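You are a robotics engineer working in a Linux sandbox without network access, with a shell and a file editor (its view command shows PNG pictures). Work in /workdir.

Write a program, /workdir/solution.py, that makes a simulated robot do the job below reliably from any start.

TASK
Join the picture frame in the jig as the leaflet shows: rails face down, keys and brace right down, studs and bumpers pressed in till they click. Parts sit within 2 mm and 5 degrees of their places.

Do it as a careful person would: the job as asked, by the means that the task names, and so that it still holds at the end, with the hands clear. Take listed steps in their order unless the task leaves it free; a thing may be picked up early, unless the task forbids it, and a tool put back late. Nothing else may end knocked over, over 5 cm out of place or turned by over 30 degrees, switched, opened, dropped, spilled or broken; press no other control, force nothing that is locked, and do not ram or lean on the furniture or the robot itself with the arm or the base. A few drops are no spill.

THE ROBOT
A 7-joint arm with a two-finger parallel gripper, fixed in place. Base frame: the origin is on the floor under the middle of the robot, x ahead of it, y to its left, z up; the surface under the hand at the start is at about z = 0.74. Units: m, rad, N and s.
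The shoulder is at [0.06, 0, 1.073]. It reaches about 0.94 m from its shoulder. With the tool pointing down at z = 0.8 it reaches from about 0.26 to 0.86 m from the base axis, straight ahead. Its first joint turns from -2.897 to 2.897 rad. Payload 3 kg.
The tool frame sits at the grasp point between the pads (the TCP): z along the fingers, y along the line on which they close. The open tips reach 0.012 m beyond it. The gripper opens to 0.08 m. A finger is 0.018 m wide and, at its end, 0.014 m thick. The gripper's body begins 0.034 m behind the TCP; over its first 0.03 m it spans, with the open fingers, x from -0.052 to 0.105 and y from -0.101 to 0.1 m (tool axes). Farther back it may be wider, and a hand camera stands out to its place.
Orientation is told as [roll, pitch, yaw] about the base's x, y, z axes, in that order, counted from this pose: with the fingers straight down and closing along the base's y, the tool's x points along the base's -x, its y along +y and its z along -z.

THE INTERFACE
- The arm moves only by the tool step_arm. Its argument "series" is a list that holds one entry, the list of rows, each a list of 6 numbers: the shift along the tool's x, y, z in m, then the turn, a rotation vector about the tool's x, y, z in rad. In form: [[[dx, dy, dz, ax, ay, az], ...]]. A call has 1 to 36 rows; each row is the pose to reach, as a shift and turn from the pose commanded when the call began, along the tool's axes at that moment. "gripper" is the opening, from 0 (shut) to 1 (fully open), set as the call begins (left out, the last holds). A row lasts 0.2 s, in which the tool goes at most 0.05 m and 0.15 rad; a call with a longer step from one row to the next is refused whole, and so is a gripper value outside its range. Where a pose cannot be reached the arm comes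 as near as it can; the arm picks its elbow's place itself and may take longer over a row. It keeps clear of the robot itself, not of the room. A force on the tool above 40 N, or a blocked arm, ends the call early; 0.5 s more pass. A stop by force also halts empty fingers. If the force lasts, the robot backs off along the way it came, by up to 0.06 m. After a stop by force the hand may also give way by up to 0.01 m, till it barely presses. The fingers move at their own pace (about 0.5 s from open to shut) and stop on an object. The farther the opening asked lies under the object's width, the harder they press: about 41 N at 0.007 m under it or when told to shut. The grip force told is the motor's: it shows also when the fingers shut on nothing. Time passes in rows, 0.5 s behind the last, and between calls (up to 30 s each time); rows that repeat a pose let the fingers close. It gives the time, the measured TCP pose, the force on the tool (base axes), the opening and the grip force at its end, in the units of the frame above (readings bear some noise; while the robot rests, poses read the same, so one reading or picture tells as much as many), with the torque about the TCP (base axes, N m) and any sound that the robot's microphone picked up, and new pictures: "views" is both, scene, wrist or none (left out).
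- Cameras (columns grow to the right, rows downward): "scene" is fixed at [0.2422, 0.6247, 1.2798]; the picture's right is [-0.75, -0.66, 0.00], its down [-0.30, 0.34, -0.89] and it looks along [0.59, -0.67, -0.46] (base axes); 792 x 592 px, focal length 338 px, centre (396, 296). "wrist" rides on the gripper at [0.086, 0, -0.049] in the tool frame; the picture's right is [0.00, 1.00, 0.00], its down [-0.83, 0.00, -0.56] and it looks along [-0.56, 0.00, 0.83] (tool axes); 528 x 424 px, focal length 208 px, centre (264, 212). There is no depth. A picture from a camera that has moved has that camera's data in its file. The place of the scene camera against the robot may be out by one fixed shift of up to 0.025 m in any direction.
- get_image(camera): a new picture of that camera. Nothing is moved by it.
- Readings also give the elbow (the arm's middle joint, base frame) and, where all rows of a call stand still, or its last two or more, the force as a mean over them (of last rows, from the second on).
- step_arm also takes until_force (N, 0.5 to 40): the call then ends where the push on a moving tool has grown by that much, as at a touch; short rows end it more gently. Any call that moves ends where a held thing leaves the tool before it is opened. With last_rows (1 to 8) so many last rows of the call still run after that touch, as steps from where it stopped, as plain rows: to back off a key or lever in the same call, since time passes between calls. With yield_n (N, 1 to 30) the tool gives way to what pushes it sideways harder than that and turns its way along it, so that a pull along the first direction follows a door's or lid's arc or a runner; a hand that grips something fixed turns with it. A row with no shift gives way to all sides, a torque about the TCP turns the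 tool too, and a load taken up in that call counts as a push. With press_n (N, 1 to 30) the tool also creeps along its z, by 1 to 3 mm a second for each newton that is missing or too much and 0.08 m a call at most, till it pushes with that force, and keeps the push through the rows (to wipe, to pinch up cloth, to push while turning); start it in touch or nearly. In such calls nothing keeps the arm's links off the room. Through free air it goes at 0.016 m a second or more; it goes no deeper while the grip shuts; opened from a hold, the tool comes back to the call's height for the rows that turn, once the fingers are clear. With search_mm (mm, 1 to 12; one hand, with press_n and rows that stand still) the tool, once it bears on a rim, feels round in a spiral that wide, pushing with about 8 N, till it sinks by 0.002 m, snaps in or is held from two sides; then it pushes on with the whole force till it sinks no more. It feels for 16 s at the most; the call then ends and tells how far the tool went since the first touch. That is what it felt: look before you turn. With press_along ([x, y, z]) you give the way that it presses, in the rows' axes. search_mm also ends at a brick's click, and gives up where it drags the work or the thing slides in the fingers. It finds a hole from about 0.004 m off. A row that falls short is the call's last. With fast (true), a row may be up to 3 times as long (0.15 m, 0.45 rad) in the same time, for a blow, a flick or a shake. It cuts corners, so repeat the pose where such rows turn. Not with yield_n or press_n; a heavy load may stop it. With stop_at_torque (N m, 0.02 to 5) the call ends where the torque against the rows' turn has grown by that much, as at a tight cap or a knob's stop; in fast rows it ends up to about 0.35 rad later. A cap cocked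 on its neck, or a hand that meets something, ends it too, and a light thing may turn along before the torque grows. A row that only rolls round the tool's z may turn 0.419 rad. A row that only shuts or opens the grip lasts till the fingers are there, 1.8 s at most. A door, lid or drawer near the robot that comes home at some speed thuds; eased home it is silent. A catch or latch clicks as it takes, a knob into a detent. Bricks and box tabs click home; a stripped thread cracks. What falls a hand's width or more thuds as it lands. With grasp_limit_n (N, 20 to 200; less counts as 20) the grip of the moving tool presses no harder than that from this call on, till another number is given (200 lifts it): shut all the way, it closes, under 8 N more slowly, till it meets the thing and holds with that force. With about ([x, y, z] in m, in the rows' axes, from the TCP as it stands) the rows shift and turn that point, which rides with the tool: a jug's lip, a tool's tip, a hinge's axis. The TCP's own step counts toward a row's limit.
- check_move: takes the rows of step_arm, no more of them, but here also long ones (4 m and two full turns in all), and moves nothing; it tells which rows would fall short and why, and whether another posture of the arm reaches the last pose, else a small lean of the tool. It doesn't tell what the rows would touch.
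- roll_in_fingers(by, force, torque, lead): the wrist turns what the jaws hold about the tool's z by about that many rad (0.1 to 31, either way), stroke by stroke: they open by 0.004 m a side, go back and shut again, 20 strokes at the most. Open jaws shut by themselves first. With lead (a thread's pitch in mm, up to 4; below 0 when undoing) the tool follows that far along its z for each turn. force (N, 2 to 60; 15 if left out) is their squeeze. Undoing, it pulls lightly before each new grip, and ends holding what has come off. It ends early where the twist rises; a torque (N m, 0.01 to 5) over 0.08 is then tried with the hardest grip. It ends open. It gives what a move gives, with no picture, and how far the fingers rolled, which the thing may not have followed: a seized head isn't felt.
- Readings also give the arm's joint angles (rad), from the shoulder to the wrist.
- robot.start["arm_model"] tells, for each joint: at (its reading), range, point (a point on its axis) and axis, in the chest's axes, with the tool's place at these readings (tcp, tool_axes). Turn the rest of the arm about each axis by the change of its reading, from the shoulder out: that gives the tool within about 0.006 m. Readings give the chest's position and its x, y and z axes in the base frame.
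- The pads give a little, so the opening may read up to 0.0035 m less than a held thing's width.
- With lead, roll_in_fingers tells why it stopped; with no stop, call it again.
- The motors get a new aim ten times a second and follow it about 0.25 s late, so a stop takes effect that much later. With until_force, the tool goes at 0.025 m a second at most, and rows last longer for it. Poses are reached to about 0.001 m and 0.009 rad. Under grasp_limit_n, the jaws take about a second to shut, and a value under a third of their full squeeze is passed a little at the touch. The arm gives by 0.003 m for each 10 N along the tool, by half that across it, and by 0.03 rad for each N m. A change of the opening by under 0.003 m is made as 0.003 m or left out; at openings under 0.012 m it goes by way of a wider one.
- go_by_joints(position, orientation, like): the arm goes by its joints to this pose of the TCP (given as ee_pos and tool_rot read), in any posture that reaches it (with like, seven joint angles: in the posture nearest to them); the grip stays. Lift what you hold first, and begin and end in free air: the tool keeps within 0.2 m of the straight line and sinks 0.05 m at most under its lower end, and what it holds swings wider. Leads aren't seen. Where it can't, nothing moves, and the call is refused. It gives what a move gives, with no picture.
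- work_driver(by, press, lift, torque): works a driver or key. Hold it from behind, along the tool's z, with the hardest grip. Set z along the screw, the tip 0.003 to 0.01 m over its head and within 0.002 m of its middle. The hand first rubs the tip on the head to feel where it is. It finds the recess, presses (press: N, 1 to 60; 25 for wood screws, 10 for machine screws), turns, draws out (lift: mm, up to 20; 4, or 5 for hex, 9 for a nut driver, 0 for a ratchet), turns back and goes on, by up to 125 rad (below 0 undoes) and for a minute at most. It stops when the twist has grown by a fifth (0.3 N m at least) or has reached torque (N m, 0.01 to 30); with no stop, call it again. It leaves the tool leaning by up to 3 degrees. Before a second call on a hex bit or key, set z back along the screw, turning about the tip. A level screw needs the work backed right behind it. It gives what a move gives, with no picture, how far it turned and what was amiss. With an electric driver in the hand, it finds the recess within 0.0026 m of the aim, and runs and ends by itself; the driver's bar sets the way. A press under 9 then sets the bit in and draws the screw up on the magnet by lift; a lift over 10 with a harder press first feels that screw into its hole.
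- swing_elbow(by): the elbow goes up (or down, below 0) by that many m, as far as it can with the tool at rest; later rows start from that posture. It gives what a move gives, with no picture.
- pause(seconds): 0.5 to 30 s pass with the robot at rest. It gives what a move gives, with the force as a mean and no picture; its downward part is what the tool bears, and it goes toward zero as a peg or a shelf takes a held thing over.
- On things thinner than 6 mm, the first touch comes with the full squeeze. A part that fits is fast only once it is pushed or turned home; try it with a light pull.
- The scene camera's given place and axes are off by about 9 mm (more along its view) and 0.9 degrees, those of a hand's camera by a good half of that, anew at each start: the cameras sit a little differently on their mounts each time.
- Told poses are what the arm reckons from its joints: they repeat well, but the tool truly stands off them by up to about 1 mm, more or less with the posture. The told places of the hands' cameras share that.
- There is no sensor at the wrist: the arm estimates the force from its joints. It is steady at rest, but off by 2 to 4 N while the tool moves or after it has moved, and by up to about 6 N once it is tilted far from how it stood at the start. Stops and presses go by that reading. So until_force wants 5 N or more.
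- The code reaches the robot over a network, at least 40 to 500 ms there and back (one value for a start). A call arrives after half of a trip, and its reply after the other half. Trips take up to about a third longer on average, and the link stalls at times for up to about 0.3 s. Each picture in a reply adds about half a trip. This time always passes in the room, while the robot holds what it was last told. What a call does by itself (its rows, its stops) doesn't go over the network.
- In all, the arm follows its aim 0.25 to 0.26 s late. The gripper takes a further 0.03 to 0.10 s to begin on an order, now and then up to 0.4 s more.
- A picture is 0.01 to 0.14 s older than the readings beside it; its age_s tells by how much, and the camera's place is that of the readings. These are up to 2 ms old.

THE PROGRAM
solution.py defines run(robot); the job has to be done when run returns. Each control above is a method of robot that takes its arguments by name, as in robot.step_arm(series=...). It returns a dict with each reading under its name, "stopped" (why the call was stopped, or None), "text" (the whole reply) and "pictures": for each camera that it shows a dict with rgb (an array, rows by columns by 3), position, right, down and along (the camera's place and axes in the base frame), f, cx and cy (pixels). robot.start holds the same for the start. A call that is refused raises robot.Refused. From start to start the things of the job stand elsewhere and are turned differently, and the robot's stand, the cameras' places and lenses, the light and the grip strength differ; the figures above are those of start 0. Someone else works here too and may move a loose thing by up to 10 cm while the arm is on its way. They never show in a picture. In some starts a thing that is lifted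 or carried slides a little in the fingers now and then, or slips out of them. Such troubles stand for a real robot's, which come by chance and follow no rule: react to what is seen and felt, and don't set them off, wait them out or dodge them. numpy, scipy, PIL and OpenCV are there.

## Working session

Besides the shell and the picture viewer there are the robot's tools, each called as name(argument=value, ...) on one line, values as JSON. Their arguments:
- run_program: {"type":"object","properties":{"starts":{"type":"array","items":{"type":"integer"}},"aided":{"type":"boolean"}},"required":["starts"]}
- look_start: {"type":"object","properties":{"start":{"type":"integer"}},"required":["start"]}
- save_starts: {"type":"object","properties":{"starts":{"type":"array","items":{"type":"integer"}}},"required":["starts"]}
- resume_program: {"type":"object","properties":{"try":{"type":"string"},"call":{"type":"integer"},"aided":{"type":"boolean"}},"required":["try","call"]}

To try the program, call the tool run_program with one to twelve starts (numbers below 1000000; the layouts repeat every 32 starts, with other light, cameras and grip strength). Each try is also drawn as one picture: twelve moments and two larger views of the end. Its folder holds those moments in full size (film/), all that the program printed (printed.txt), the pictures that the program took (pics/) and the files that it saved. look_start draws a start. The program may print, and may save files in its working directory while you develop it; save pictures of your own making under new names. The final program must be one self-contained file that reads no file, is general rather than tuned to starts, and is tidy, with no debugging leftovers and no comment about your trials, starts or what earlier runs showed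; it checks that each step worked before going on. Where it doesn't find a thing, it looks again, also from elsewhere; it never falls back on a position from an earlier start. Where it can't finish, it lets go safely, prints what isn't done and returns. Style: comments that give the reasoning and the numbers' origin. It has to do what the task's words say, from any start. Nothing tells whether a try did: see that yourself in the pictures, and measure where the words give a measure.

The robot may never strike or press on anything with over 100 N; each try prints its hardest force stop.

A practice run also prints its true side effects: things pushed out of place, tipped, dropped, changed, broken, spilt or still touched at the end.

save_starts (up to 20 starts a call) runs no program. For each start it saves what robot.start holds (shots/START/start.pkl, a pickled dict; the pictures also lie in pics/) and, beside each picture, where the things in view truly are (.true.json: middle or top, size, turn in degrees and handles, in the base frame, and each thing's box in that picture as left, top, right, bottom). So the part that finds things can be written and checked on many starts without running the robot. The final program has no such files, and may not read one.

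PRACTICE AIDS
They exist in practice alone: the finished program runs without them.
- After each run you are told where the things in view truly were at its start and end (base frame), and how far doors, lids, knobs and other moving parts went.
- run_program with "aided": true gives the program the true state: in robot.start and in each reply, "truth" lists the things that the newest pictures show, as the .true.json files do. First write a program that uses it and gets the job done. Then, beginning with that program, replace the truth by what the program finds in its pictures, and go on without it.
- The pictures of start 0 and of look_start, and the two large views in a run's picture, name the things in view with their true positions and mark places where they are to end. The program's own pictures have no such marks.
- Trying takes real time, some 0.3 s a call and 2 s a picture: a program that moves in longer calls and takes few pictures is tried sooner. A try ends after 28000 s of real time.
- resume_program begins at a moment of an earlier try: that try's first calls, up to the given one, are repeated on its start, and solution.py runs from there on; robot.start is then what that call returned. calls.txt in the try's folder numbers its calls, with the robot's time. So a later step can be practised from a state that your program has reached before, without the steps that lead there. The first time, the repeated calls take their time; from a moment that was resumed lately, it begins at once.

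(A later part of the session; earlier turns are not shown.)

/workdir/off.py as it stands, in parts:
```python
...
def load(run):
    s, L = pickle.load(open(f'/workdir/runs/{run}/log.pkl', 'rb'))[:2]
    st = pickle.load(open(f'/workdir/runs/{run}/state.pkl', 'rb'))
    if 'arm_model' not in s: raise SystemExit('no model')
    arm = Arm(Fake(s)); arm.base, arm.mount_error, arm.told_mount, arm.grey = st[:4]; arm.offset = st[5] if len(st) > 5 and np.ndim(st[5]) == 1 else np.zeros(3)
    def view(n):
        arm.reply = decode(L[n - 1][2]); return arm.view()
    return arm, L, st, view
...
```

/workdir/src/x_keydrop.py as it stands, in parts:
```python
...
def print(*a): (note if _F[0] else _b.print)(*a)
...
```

```bash
cd /workdir && cat > t_twist.py <<'E'
import pickle, sys, numpy as np, re
for run in sys.argv[1:]:
    s, L = pickle.load(open(f'/workdir/runs/{run}/log.pkl', 'rb'))[:2]
    notes = open(f'/workdir/runs/{run}/notes.txt').read().splitlines()
    ev = {}
    for l in notes:
        w = l.split()
        if len(w) > 2 and w[1] in ('SEATED', 'left', 'pressed', 'DROPPED', 'MISHAP'): ev.setdefault(int(w[0][1:]), []).append(' '.join(w[1:3]))
    jig = None; last = None
    print('==', run)
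    for i, (_, _, r) in enumerate(L):
        T = r.get('truth', [])
        for t in T:
            if t['name'] == 'corner jig': jig = t
        if jig is None: continue
        a = np.radians(jig['yaw']); R = np.array([[np.cos(a), np.sin(a)], [-np.sin(a), np.cos(a)]])
        ks = {}; rs = {}
        for t in T:
            p = 1e3 * R @ (np.array(t['centre'][:2]) - jig['centre'][:2])
            if t['name'] == 'dovetail key' and abs(abs(p[0]) - 99) < 3 and abs(abs(p[1]) - 69) < 3 and t['centre'][2] < 0.778:
                ks[(int(np.sign(p[0])), int(np.sign(p[1])))] = ((t['yaw'] - jig['yaw']) % 90) - 45
            if 'rail' in t['name'] and np.abs(p).max() < 105 and t['centre'][2] < 0.773:
                rs[(int(round(p[0] / 99)), int(round(p[1] / 69)))] = (round(p[0], 1), round(p[1], 1), round(((t['yaw'] - jig['yaw'] + 45) % 90) - 45, 1))
        if i + 1 in ev: print('    ', i + 1, ev[i + 1])
        if ks:
            line = ' '.join('%s:%.1f' % (k, v) for k, v in sorted(ks.items())) + ' | ' + ' '.join('%s' % (tuple(map(float, v)),) for k, v in sorted(rs.items()))
            if line != last: print(i + 1, line)
            last = line
E
python3 t_twist.py 057_start228 | cut -c1-190 | head -90
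```

```text
== 057_start228
     36 ['SEATED bottom']
     54 ['SEATED plain']
     56 ['MISHAP the']
     77 ['SEATED short']
     95 ['SEATED short']
     110 ['left key']
111 (-1, -1):1.0 | (-99.0, -1.4, 0.0) (-0.7, -70.0, 0.0) (0.7, 68.6, 0.0) (99.0, -1.4, 0.0)
     116 ['SEATED key']
     128 ['left key']
128 (-1, -1):1.0 | (-99.0, -1.4, 0.0) (0.7, -70.0, 0.0) (0.7, 68.6, 0.0) (99.0, -1.4, 0.0)
129 (-1, -1):1.0 (1, -1):0.0 | (-99.0, -1.4, 0.0) (0.7, -70.0, 0.0) (0.7, 68.6, 0.0) (99.0, -1.4, 0.0)
     134 ['SEATED key']
     146 ['left key']
146 (-1, -1):1.0 (1, -1):0.0 | (-99.0, -1.4, 0.0) (0.7, -70.0, 0.0) (-0.7, 68.6, 0.0) (99.0, -1.4, 0.0)
147 (-1, -1):1.0 (1, -1):0.0 (1, 1):0.0 | (-99.0, -1.4, 0.0) (0.7, -70.0, 0.0) (-0.7, 68.6, 0.0) (99.0, -1.4, 0.0)
     152 ['SEATED key']
     168 ['left key']
168 (-1, -1):-1.0 (1, -1):0.0 (1, 1):0.0 | (-98.3, -0.7, 0.0) (-0.0, -69.3, 0.0) (0.7, 68.6, 0.0) (99.7, 0.7, 0.0)
169 (-1, -1):-1.0 (-1, 1):-2.0 (1, -1):0.0 (1, 1):0.0 | (-98.3, -0.7, 0.0) (-0.0, -69.3, 0.0) (0.7, 68.6, 0.0) (99.7, 0.7, 0.0)
     174 ['SEATED key']
191 (-1, -1):-1.0 (-1, 1):-2.0 (1, -1):0.0 (1, 1):0.0 | (-98.3, -0.7, 0.0) (0.7, -68.6, 0.0) (0.7, 68.6, 0.0) (99.7, 0.7, 0.0)
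192 (-1, -1):0.0 (-1, 1):1.0 (1, -1):0.0 (1, 1):3.0 | (-98.3, -0.7, 0.0) (-0.0, -69.3, 0.0) (-0.7, 68.6, 0.0) (99.7, 0.7, 0.0)
     193 ['left brace']
193 (-1, -1):1.0 (-1, 1):4.0 (1, -1):0.0 (1, 1):1.0 | (-99.0, 0.0, 0.0) (0.7, -68.6, 0.0) (-0.7, 70.0, 0.0) (99.7, 0.7, 0.0)
194 (-1, -1):1.0 (-1, 1):4.0 (1, -1):-1.0 (1, 1):1.0 | (-99.0, 0.0, 0.0) (0.7, -68.6, 0.0) (-0.7, 70.0, 0.0) (99.7, 0.7, 0.0)
     199 ['SEATED brace']
     222 ['SEATED stud']
     229 ['left stud']
     234 ['pressed 24']
234 (-1, -1):1.0 (-1, 1):3.0 (1, -1):-1.0 (1, 1):1.0 | (-99.0, 0.0, 0.0) (0.7, -68.6, 0.0) (-0.7, 70.0, 0.0) (99.7, 0.7, 0.0)
235 (-1, -1):1.0 (-1, 1):4.0 (1, -1):-1.0 (1, 1):1.0 | (-99.7, -0.7, 0.0) (-0.0, -69.3, 0.0) (-0.7, 70.0, 0.0) (99.7, 0.7, 0.0)
     236 ['SEATED stud']
     257 ['SEATED stud']
     259 ['DROPPED stud']
     261 ['MISHAP the']
     263 ['SEATED stud']
     273 ['SEATED stud']
     278 ['left stud']
278 (-1, -1):1.0 (-1, 1):4.0 (1, -1):-1.0 (1, 1):2.0 | (-99.7, -0.7, 0.0) (-0.0, -69.3, 0.0) (-0.7, 70.0, 0.0) (99.7, 0.7, 0.0)
     283 ['pressed 24']
283 (-1, -1):1.0 (-1, 1):4.0 (1, -1):-1.0 (1, 1):4.0 | (-99.0, 0.0, 0.0) (0.7, -68.6, 0.0) (-0.7, 70.0, 0.0) (99.7, 0.7, 0.0)
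284 (-1, -1):1.0 (-1, 1):4.0 (1, -1):-1.0 (1, 1):3.0 | (-99.0, 0.0, 0.0) (0.7, -68.6, 0.0) (-0.7, 70.0, 0.0) (99.7, 0.7, 0.0)
     285 ['SEATED stud']
     300 ['left bumper']
     305 ['pressed 24']
305 (-1, -1):1.0 (-1, 1):3.0 (1, -1):-1.0 (1, 1):3.0 | (-99.0, 0.0, 0.0) (0.7, -68.6, 0.0) (-0.7, 70.0, 0.0) (99.7, 0.7, 0.0)
306 (-1, -1):0.0 (-1, 1):3.0 (1, -1):-3.0 (1, 1):3.0 | (-99.0, 0.0, 0.0) (0.7, -68.6, 0.0) (-0.7, 70.0, 0.0) (99.7, 0.7, 0.0)
     307 ['SEATED bumper']
     319 ['left bumper']
319 (-1, -1):0.0 (-1, 1):3.0 (1, -1):-1.0 (1, 1):3.0 | (-99.0, 0.0, 0.0) (0.7, -68.6, 0.0) (-0.7, 70.0, 0.0) (99.7, 0.7, 0.0)
     324 ['pressed 24']
324 (-1, -1):0.0 (-1, 1):3.0 (1, -1):-1.0 (1, 1):3.0 | (-99.0, 0.0, 0.0) (-0.0, -67.9, 0.0) (-0.7, 70.0, 0.0) (99.7, 0.7, 0.0)
325 (-1, -1):1.0 (-1, 1):3.0 (1, -1):-2.0 (1, 1):3.0 | (-99.0, 0.0, 0.0) (-0.0, -67.9, 0.0) (-0.7, 70.0, 0.0) (99.7, 0.7, 0.0)
     326 ['SEATED bumper']
334 (-1, -1):1.0 (-1, 1):3.0 (1, -1):-2.0 (1, 1):4.0 | (-99.0, 0.0, 0.0) (-0.0, -67.9, 0.0) (-0.7, 70.0, 0.0) (99.7, 0.7, 0.0)
     340 ['SEATED bottom', 'SEATED plain', 'SEATED short', 'SEATED short', 'SEATED key', 'SEATED key', 'SEATED key', 'SEATED key', 'SEATED brace', 'SEATED stud', 'SEATED stud', 'SEATED bumpe
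```

```bash
cd /workdir && python3 final.py && python3 -m py_compile solution.py && grep -n -E "note\(|#D|save_state|checkpoint|resumed|truth|open\(|pickle|start [0-9]|trial|earlier|practice" solution.py; sed -n 1,545p solution.py
```

```text
undefined set()
2259 lines; over 110: []
"""Joins the picture frame in the jig, in the leaflet's order: long rails, short rails, keys,
brace, studs, bumpers.

The jig's red corners give the working frame and show how the camera truly sits on the hand.
Parts are found by fitting their edges to the pictures.  Each is then looked at closely, taken,
looked at again in the fingers, set in by touch, pressed home, and checked by touch and sight.
A step that goes wrong raises a Mishap, after which the part is looked for afresh.

Lengths are in mm, forces in N.  Poses are 4x4 matrices in the working frame: its origin lies on
the green board under the jig's middle, x runs along the jig's long side, y toward the leaflet.
"""
import itertools

import cv2
import numpy as np
from scipy import ndimage, optimize
from scipy.spatial.transform import Rotation

PI = np.pi
UP = np.array([0.0, 0.0, 1.0])


# ---------------------------------------------------------------- poses

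def pose(x=0.0, y=0.0, z=0.0, turn=(0.0, 0.0, 0.0)):
    T = np.eye(4)
    T[:3, :3] = cv2.Rodrigues(np.array(turn, float))[0]
    T[:3, 3] = x, y, z
    return T


def flat(x, y, z, yaw):
    return pose(x, y, z, (0, 0, yaw))


def pitched(angle):
    return pose(turn=(0, angle, 0))


def rolled(angle):
    return pose(turn=(angle, 0, 0))


def twist(T):
    """Shift and rotation vector of a pose."""
    return np.r_[T[:3, 3], Rotation.from_matrix(T[:3, :3]).as_rotvec()]


def untwist(t):
    return pose(*t[:3], t[3:6])


inv = np.linalg.inv


def apply(T, points):
    return np.asarray(points, float) @ T[:3, :3].T + T[:3, 3]


def raised(T, dz):
    return pose(z=dz) @ T


def heading(T):
    return np.arctan2(T[1, 0], T[0, 0])


def apart(A, B):
    """Horizontal distance between two poses."""
    return np.hypot(*(A[:2, 3] - B[:2, 3]))


def wrap(angle, low=-PI):
    return (angle - low) % (2 * PI) + low


def ramp(value, zero, one):
    return np.clip((value - zero) / (one - zero), 0, 1)


# ---------------------------------------------------------------- the parts

class Shape:
    """A union of prisms (anticlockwise outline, lower z, upper z) with points along its edges."""

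    def __init__(self, prisms, holes=(), spacing=1.5):
        self.prisms = [(np.array(o, float), z0, z1) for o, z0, z1 in prisms]
        self.holes = list(holes)
        self.corners = [np.vstack([np.c_[o, np.full(len(o), z)] for z in (z0, z1)])
                        for o, z0, z1 in self.prisms]
        self.vertices = np.vstack(self.corners)
        self.low, self.high = self.vertices.min(0), self.vertices.max(0)
        self.middle = np.array([0, 0, (self.low[2] + self.high[2]) / 2])
        self.long = self.high[0] > 50
        self.round = len(self.prisms[0][0]) == len(circle(1))
        rows = []
        for k, (outline, z0, z1) in enumerate(self.prisms):
            rows += self._edge_rows(outline, z0, z1, spacing, k == 0)
        for x, y in self.holes:
            rows += [r for r in self._edge_rows(circle(HOLE_R, 16)[::-1] + (x, y), -9, 0, 9, True)
                     if r[-1]]
        # Each point has its tangent, the normals of the two faces that meet there, and the
        # way across the second face.  `rim` marks the outline of the top face.
        self.points, self.tangents, self.normal, self.other, self.across, self.rim = (
            np.array(column) for column in zip(*rows))

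    @staticmethod
    def _edge_rows(outline, z0, z1, spacing, is_top):
        ring = np.c_[outline, np.zeros(len(outline))]
        sides = np.roll(ring, -1, 0) - ring
        lengths = np.linalg.norm(sides, axis=1)
        normals = np.cross(sides / lengths[:, None], UP)
        rows = []
        for i, (start, side, length) in enumerate(zip(ring, sides, lengths)):
            # Long straight sides get fewer points, so that the short ones count in a fit.
            count = int(np.clip(length / spacing - 1, 1, 6 + length / 6))
            for s in np.arange(1, count + 1) / (count + 1):
                for z, sign in ((z1, 1), (z0, -1)):
                    rows.append((start + s * side + z * UP, side / length, sign * UP, normals[i],
                                 -sign * (z1 - z0) * UP, is_top and sign > 0))
            count = int(np.clip((z1 - z0) / spacing - 1, 1, 5))
            for s in np.arange(1, count + 1) / (count + 1):
                rows.append((start + (z0 + s * (z1 - z0)) * UP, UP, normals[i - 1], normals[i],
                             0 * UP, False))
        return rows

    def paint(self, mask, k, uv):
        """Fills the region that prism k covers, given its corners' places in the mask."""
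        uv, n = np.rint(np.clip(uv, -1e4, 1e4) * 16).astype(np.int32), len(self.prisms[k][0])
        if self.round:
            faces = [cv2.convexHull(uv)]
        else:
            faces = [uv[:n], uv[n:]] + [uv[[i, (i + 1) % n, (i + 1) % n + n, i + n]] for i in range(n)]
        for face in faces:
            cv2.fillPoly(mask, [face], 255, shift=4)
        return mask

    def contains(self, points):
        found = np.zeros(points.shape[:-1], bool)
        for outline, z0, z1 in self.prisms:
            level = (points[..., 2] > z0) & (points[..., 2] < z1)
            x, y = points[level][:, :1], points[level][:, 1:2]
            (ax, ay), (bx, by) = outline.T, np.roll(outline, 1, 0).T
            crossed = ((ay > y) != (by > y)) & (x < ax + (y - ay) * (bx - ax) / (by - ay + 1e-12))
            found[level] |= crossed.sum(1) % 2 == 1
        return found


def circle(radius, count=20):
    angles = np.arange(count) * 2 * PI / count
    return radius * np.c_[np.cos(angles), np.sin(angles)]


def oblong(length, width, x=0.0, y=0.0):
    return np.array([(1, -1), (1, 1), (-1, 1), (-1, -1)]) * (length / 2, width / 2) + (x, y)


# All sizes are measured in calibrated pictures of the hand's camera.  A part's origin is the
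# middle of the face that ends up on top.

def rail_shape(half, brace_pocket, holes):
    """Back up, y toward the middle of the frame: a back of 27 x 14 on a face of 32 x 7.

    The pocket in each mitre takes half a key, with 0.3 mm of play all round.
    """
    along, inward = np.array([-1, 1]) / 2 ** 0.5, np.array([-1, -1]) / 2 ** 0.5
    neck = np.array([half - 16, 2.5])
    right = [(half, -13.5), neck - 3.3 * along, neck - 5.83 * along + 10.3 * inward,
             neck + 5.83 * along + 10.3 * inward, neck + 3.3 * along, (half - 27, 13.5)]
    if brace_pocket:
        right += [(6.35, 13.5), (9.35, 0.7)]
    right = np.array(right)
    face = [(half, -13.5), (half - 32, 18.5), (32 - half, 18.5), (-half, -13.5)]
    return Shape([(np.vstack([right, right[::-1] * (-1, 1)]), -14, 0), (face, -21, -14)], holes)


def corner_outline(sx, sy):
    """One of the jig's red angles, with legs of 52 x 10."""
    outline = np.array([(127.4, 97.4), (75.4, 97.4), (75.4, 87.4), (117.4, 87.4), (117.4, 45.4),
                        (127.4, 45.4)]) * (sx, sy)
    return outline[::sx * sy]


HOLE_R = 3.1
BRACE_END = np.array([(57.6, -11), (57.6, -6.05), (70.5, -9.05), (70.5, 9.05), (57.6, 6.05),
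                      (57.6, 11)])
SHAPES = {
    "bottom rail": rail_shape(115, True, [(-62, 0), (62, 0)]),
    "plain rail": rail_shape(115, True, []),
    "short rail": rail_shape(85, False, [(0, 0)]),
    "key": Shape([([(10, -5.5), (10, 5.5), (0, 3), (-10, 5.5), (-10, -5.5), (0, -3)], -14, 0)]),
    "brace": Shape([(np.vstack([BRACE_END, -BRACE_END]), -14, 0)]),
    "stud": Shape([(circle(7.8), -7.8, 0), (circle(4.4), -13.3, -7.8), (circle(7.8), -16, -13.3),
                   (circle(2.8, 12), -24.6, -16)]),
    "bumper": Shape([(circle(9), -11.6, 0), (circle(2.8, 12), -20.6, -11.6)]),
}
PARTS = tuple(SHAPES)
LONG_RAILS = ("plain rail", "bottom rail")
MATERIAL = {"key": "yellow", "stud": "yellow", "bumper": "white"}

# Heights over the green board.
TABLE_Z, PLATE_Z, CORNER_Z, FRAME_Z, HOLDER_Z = -9.0, 12.0, 21.0, 33.0, 14.0
BOARD = Shape([(oblong(880, 330, 0, 20), TABLE_Z, 0)], spacing=20)
CORNER_SIGNS = [(-1, -1), (1, -1), (1, 1), (-1, 1)]
CORNERS = [Shape([(corner_outline(*signs), PLATE_Z, CORNER_Z)], spacing=3) for signs in CORNER_SIGNS]
SHAPES["jig"] = Shape([corner.prisms[0] for corner in CORNERS] + [(oblong(270, 210), 0, PLATE_Z)],
                      spacing=3)
# The two holders for studs and bumpers, and the block for the keys.
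BLOCKS = Shape([(oblong(90, 36, 235, -90), 0, HOLDER_Z), (oblong(90, 36, -240, -90), 0, HOLDER_Z),
                (oblong(60, 200, 385, -20), 0, 12)], spacing=99)
HOLDER_HOLES = [(210, -90), (260, -90), (-215, -90), (-265, -90)]
# The leaflet is a wedge behind the jig: y of its foot, half its width, its slope, its height.
LEAFLET_Y, LEAFLET_X, LEAFLET_SLOPE, LEAFLET_Z = 192.0, 210.0, 1.4, 256.0
LEAFLET = np.array([(side * LEAFLET_X, y, z) for side in (-1, 1) for y, z in
                    ((LEAFLET_Y, TABLE_Z), (390, TABLE_Z), (380, LEAFLET_Z))])


def hand_boxes(opening):
    """Lower and upper corners of boxes round the fingers and the body, in the tool's frame.

    A finger ends 18 wide and 14 thick, 12 beyond the TCP, and thickens toward the body.
    """
    boxes = []
    for side in (-1, 1):
        for x, inner, outer, z0, z1 in ((9, 0, 14.5, -6, 12.3), (10, 4, 21, -16, -6),
                                        (10.5, 4, 27, -40, -16)):
            y0, y1 = sorted((side * (opening / 2 + inner), side * (opening / 2 + outer)))
            boxes.append(((-x, y0, z0), (x, y1, z1)))
    return np.array(boxes + [((-24, -101, -100), (24, 101, -34))], float)


def box_corners(low, high):
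    return np.array(list(itertools.product(*zip(low, high))), float)


def box_points(low, high, spacing):
    """Points over the faces of a box."""
    grid = np.array(list(itertools.product(*(np.linspace(a, b, int(abs(b - a) / spacing) + 2)
                                             for a, b in zip(low, high)))))
    return grid[np.any((grid == low) | (grid == high), 1)]


FINGER = np.vstack([box_points(low, high, spacing)
                    for (low, high), spacing in zip(hand_boxes(0)[3:6], (2.5, 5, 6))])
# The gripper's body, the housing behind it, the camera and the wrist.  The sizes are those
# given, with the corners that come down first on a tilted hand.
HAND_BODY = np.vstack([box_points(*box) for box in (
    ((-24, -101, -44), (24, 101, -34), 8), ((-52, -101, -60), (-24, 101, -45), 9),
    ((60, -16, -60), (97, 16, -49), 8), ((97, -16, -75), (106, 16, -60), 8),
    ((-55, -101, -100), (35, 101, -75), 25), ((-75, -75, -260), (75, 75, -120), 40))])


# ---------------------------------------------------------------- pictures

def camera_pose(picture):
    """The told pose of a picture's camera in the base frame."""
    u, _, v = np.linalg.svd(np.array([picture["right"], picture["down"], picture["along"]]).T)
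    T = pose(*1e3 * np.array(picture["position"]))
    T[:3, :3] = u @ v
    return T


class View:
    """A picture with the pose of its camera and, for the hand's camera, of the tool."""

    def __init__(self, picture, camera, tool=None, opening=80.0, grey=None):
        self.rgb = np.asarray(picture["rgb"], np.float32)
        self.f = picture["f"]
        self.centre = np.array([picture["cx"], picture["cy"]]) - 0.5    # counted from pixels' middles
        self.size = np.array(self.rgb.shape[1::-1])
        self.camera, self.tool, self.opening = camera, tool, opening
        self.grey = np.ones(3) if grey is None else grey
        self.load = None
        self._maps = {}

    @property
    def eye(self):
        return self.camera[:3, 3]

    def project(self, points):
        q = (points - self.eye) @ self.camera[:3, :3]
        return self.centre + self.f * q[..., :2] / np.maximum(q[..., 2:], 1.0)

    def sees(self, points, border=4):
        """Which points lie in the picture and are not behind the hand."""
        uv = self.project(points)
        seen = np.all((uv > border) & (uv < self.size - 1 - border), -1)
        seen &= (points - self.eye) @ self.camera[:3, 2] > 15
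        if self.tool is not None:
            start = apply(inv(self.tool), self.eye)
            ray = apply(inv(self.tool), points) - start + 1e-9
            for low, high in hand_boxes(self.opening):
                a, b = (low - 1 - start) / ray, (high + 1 - start) / ray
                enter, leave = np.minimum(a, b).max(-1), np.maximum(a, b).min(-1)
                seen &= (enter > leave) | (enter > 1) | (leave < 0)
        return seen

    def silhouette(self, shape, T):
        """Mask of the picture region that a part covers."""
        mask = np.zeros(self.rgb.shape[:2], np.uint8)
        for k, corners in enumerate(shape.corners):
            corners = apply(T, corners)
            if np.any((corners - self.eye) @ self.camera[:3, 2] > 15):
                shape.paint(mask, k, self.project(corners))
        return mask

    def clear(self):
        """Mask of the pixels that neither the hand nor what it holds covers."""
        if "clear" not in self._maps:
            mask = np.ones(self.rgb.shape[:2], np.uint8)
            if self.tool is not None:
                for low, high in hand_boxes(self.opening):
                    uv = self.project(apply(self.tool, box_corners(low - 1.5, high + 1.5)))
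                    cv2.fillConvexPoly(mask, cv2.convexHull(np.int32(np.clip(uv, -1e4, 1e4))), 0)
            if self.load:
                mask[cv2.dilate(self.silhouette(*self.load), np.ones((9, 9))) > 0] = 0
            self._maps["clear"] = mask.astype(np.float32)
        return self._maps["clear"]

    def tints(self):
        """Log ratios red/green and blue/green, which shade hardly alters, and log brightness.
        The light's cast is taken out by the jig's grey plate."""
        if "tints" not in self._maps:
            r, g, b = cv2.split(np.log(cv2.GaussianBlur(self.rgb, (0, 0), 0.6)
                                       / np.float32(self.grey) + 6))
            self._maps["tints"] = r - g, b - g, g
        return self._maps["tints"]

    def colour(self, name):
        """How surely each pixel shows this material, from 0 to 1.  The ramps lie in the gaps
        between the materials' tints."""
        if name not in self._maps:
            red, blue, _ = self.tints()
            if name == "red":
                # Glare turns it pink; wood is as red as that, but lacks blue.
                sure = ramp(red + 0.7 * blue, 0.2, 0.42) * ramp(red, 0.15, 0.3)
            elif name == "green":
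                sure = ramp(red, -0.06, -0.15)
            elif name == "wood":
                sure = ramp(red - blue, 0.25, 0.42) * ramp(red, 0.65, 0.5) * ramp(blue, -0.9, -0.7)
            elif name == "yellow":
                # Brass also has pale glints and mirrors the green board; wood is redder than both.
                pale = ramp(-blue - red, 0.25, 0.4) * ramp(red, -0.2, -0.1) * ramp(blue, -0.3, -0.4)
                sure = np.maximum(ramp(blue, -0.55, -0.75) * ramp(red, 0.8, 0.6), pale)
            else:
                sure = ramp(red, -0.1, -0.03) * ramp(red - blue, 0.4, 0.28)
            self._maps[name] = np.float32(sure)
        return self._maps[name]

    def bright_spots(self):
        """White things on the grey table differ from it only in being lighter than around."""
        light = self.tints()[2]
        width = 2 * int(16 * self.f / self.eye[2]) + 1      # 32 mm, more than a bumper
        above = cv2.morphologyEx(light, cv2.MORPH_TOPHAT, np.ones((width, width), np.uint8))
        return np.float32(ramp(above, 0.04, 0.2)) * self.colour("white")

    def edge_distances(self):
        """For each of eight edge directions, every pixel's distance to the nearest such edge."""
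        if "edges" not in self._maps:
            image = np.log(cv2.GaussianBlur(self.rgb, (0, 0), 0.9) + 25)
            dx, dy = (cv2.Sobel(image, -1, *way, scale=1000 / 8) for way in ((1, 0), (0, 1)))
            strongest = np.argmax(dx ** 2 + dy ** 2, 2)[..., None]
            dx, dy = (np.take_along_axis(d, strongest, 2)[..., 0] for d in (dx, dy))
            # Steps of about 2 % a pixel stand out from the grain.
            edges = cv2.Canny(np.int16(dx), np.int16(dy), 13, 24, L2gradient=True) > 0
            angle = np.arctan2(dy, dx)
            self._maps["edges"] = np.array([cv2.distanceTransform(
                np.uint8(~edges | (np.abs(np.sin(angle - k * PI / 8)) > 0.42)), cv2.DIST_L2, 3)
                for k in range(8)])
        return self._maps["edges"]

    def from_above(self, image, area, z, cell):
        """An image laid out on the plane at height z over (x0, y0, x1, y1), with its valid part."""
        x, y = np.meshgrid(np.arange(area[0], area[2], cell), np.arange(area[1], area[3], cell))
        points = np.dstack([x, y, np.full(x.shape, z)])
        uv = np.float32(self.project(points))
        valid = cv2.remap(self.clear(), uv, None, cv2.INTER_NEAREST)
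        valid *= (points - self.eye) @ self.camera[:3, 2] > 15
        return cv2.remap(image, uv, None, cv2.INTER_LINEAR) * valid, valid

    def edge_normals(self, points, tangents):
        along = self.project(points + 0.1 * tangents) - self.project(points)
        return along[:, ::-1] * (1, -1) / (np.linalg.norm(along, axis=1, keepdims=True) + 1e-12)

    def visible_edges(self, shape, T, rim_only, held=False):
        """Indices of the edge points of a part that show as single clean edges."""
        local_eye = apply(inv(T), self.eye)
        ray = local_eye - shape.points
        ray /= np.linalg.norm(ray, axis=1, keepdims=True)
        first, second = (ray * shape.normal).sum(1) > 0, (ray * shape.other).sum(1) > 0
        # Where both faces show, the second must be wide enough to tell its two edges apart.
        span = np.abs((np.cross(shape.across, shape.tangents) * ray).sum(1))
        span *= self.f / np.linalg.norm(local_eye - shape.points, axis=1)
        good = (first != second) | (first & second & (span > 3.5))
        if rim_only:
            good &= shape.rim
        index = np.flatnonzero(good)
        index = index[self.sees(apply(T, shape.points[index]))]
        if self.load and not held:
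            u, v = np.int32(np.rint(self.project(apply(T, shape.points[index])))).T
            index = index[self.clear()[v, u] > 0]
        if not rim_only:
            start = shape.points[index] + 0.2 * (shape.normal[index] + shape.other[index])
            march = start[:, None] + ray[index, None] * np.array([1, 2.5, 5, 8, 12, 17, 24])[:, None]
            index = index[~shape.contains(march).any(1)]
        return index

    def find_edges(self, points, tangents, reach):
        """The strongest colour step within `reach` pixels across each projected edge point.

        Returns where it lies, the edge's normal in the picture, and a weight (0: no edge).
        """
        uv, normal = self.project(points), self.edge_normals(points, tangents)
        along = normal[:, ::-1] * (-1, 1)
        steps = np.arange(-reach - 1.5, reach + 1.51, 0.25)
        line = uv[:, None] + steps[:, None] * normal[:, None]
        profile = sum(cv2.remap(self.rgb, np.float32(line + k * along[:, None]), None,
                                cv2.INTER_CUBIC, borderMode=cv2.BORDER_REPLICATE)
                      for k in (-1, 0, 1)) / 3
        slope = 4 * np.linalg.norm(ndimage.gaussian_filter1d(profile, 2.0, axis=1, order=1), axis=2)
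        peak = (slope >= np.roll(slope, 1, 1)) & (slope >= np.roll(slope, -1, 1))
        peak &= np.abs(steps) <= reach
        best = np.argmax(peak * slope * np.exp(-0.5 * (steps / reach) ** 2), 1).clip(1, len(steps) - 2)
        row = np.arange(len(best))
        a, b, c = slope[row, best - 1], slope[row, best], slope[row, best + 1]
        offset = steps[best] + 0.125 * (a - c) / np.minimum(a - 2 * b + c, -1e-6)
        contrast = b / (profile[row, best].max(1) + 30)
        weight = peak[row, best] * ramp(contrast, 0.025, 0.08)
        return uv + offset[:, None] * normal, normal, weight


def settle(misfit, weight, start, spread, scale, rounds=4):
    """Gauss-Newton on misfit(x), in pixels, heedless of points far more than `scale` off.

    `spread` tells how far each unknown may be expected to lie from zero.
    """
    x = start.copy()
    for _ in range(rounds):
        r = misfit(x)
        steps = np.minimum(spread, 1.0) * 1e-3
        J = np.array([(misfit(x + step) - r) / step.sum() for step in np.diag(steps)]).T
        # Neighbouring points share their errors, so each counts as good to one pixel only.
        w = weight / (1 + (r / scale) ** 2)
        H = J.T @ (J * w[:, None]) + np.diag(spread ** -2.0)
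        x -= np.linalg.solve(H, J.T @ (w * r) + x / spread ** 2)
    return x


def fit_edges(shape, T, views, spread, reaches=(3, 2, 1.5), rim_only=True, held=False,
              pivot=None, select=None):
    """Moves a part's pose till its edges lie on those in the views.

    `spread` is the doubt about the pose along and about the axes of `pivot`, or else the part's
    own.  Returns the pose, the share of its visible edge points that were found, and their number.
    """
    pivot = T if pivot is None else pivot
    x, spread, rest = np.zeros(6), np.array(spread, float), inv(pivot) @ T
    for reach in reaches:
        seen = []
        for view in views:
            index = view.visible_edges(shape, T, rim_only, held)
            if select is not None:
                index = index[select[index]]
            if len(index):
                seen.append((view, shape.points[index], *view.find_edges(
                    apply(T, shape.points[index]), shape.tangents[index] @ T[:3, :3].T, reach)))
        if not seen:
            return T, 0.0, 0

        def misfit(x):
            moved = pivot @ untwist(x) @ rest
            return np.concatenate([((view.project(apply(moved, points)) - uv) * normal).sum(1)
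                                   for view, points, uv, normal, _ in seen])

        weight = np.concatenate([s[-1] for s in seen])
        x = settle(misfit, weight, x, spread, reach / 3)
        T = pivot @ untwist(x) @ rest
    return T, np.mean((np.abs(misfit(x)) < 1) & (weight > 0.2)), len(weight)


def likeness(name, T, views, shifts=((0, 0, 0),), blur=1.3, held=False):
    """How well the views show a part at a pose, for each of some shifts of it: 1 at best.

    Its edges have to lie within about `blur` pixels of edges in the pictures, with its
    material inside its outline and not outside.
    """
    shape, shifts = SHAPES[name], np.array(shifts, float)
    total, count = np.zeros(len(shifts)), 20.0 / max(len(shape.points), 200) ** 0.5
    for view in views:
        index = view.visible_edges(shape, T, False, held)
        if len(index) < 3:
            continue
        points = apply(T, shape.points[index])
        normal = view.edge_normals(points, shape.tangents[index] @ T[:3, :3].T)
        uv = view.project(points + shifts[:, None])

        def pixels(offset):
            return tuple(np.int32(np.clip(uv + offset + 0.5, 0, view.size - 1)).T[::-1])

        way = np.int32(np.rint(np.arctan2(normal[:, 1], normal[:, 0]) * 8 / PI)) % 8
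        fit = np.exp(-0.5 * (view.edge_distances()[(way[:, None], *pixels(0))] / blur) ** 2)
        material, cover = view.colour(MATERIAL.get(name, "wood")), view.silhouette(shape, T)
        for offset in (2.5 * normal, -2.5 * normal):
            u, v = np.int32(np.clip(view.project(points) + offset + 0.5, 0, view.size - 1)).T
            shown, inside = material[pixels(offset)], cover[v, u, None] > 0
            # Grey table or more wood may well lie beside a part, but hardly more yellow.
            fit -= np.where(inside, 0.4 * (1 - shown), 0.4 * shown * (MATERIAL.get(name) == "yellow"))
        total += fit.sum(0)
        count += len(index)
    return total / count


def match_outline(image, valid, outlines, cell, angles, rim):
    """Best fit of outlines, surrounded by `rim` mm of something else, for every place.

    Returns the score, 1 at most, and its angle, as maps like `image`.
    """
    radius = int((max(np.linalg.norm(o, axis=1).max() for o in outlines) + rim) / cell) + 2
    signed = np.float32((image - 0.5) * valid)
    best, best_angle = np.full(image.shape, -1, np.float32), np.zeros(image.shape)
    brush = cv2.getStructuringElement(cv2.MORPH_ELLIPSE, (2 * int(rim / cell) + 1,) * 2)
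    for angle in angles:
        inside = np.zeros((2 * radius + 1,) * 2, np.uint8)
        turn = flat(0, 0, 0, angle)[:2, :2]
        cv2.fillPoly(inside, [np.int32((o @ turn.T / cell + radius) * 16) for o in outlines], 1,
                     shift=4)
        around = cv2.dilate(inside, brush) - inside
        kernel = np.float32(inside / inside.sum() - around / around.sum())
        score = cv2.filter2D(signed, -1, kernel, borderType=cv2.BORDER_CONSTANT)
        best_angle[score > best] = angle
        best = np.maximum(best, score)
    return best, best_angle


# ---------------------------------------------------------------- the arm

FINGERS_DOWN = np.diag([-1.0, 1.0, -1.0, 1.0])
TIP = 12.0          # the fingertips lie this far beyond the TCP
# The last joint's range, less a margin, as the hand's heading off the arm's own direction.
YAW_RANGE = (-1.9, 3.5)
STRETCH = 713.0     # shoulder to wrist; the arm is straight at 719


class Mishap(Exception):
    """A step went wrong in a way that calls for a new look and another try."""
```

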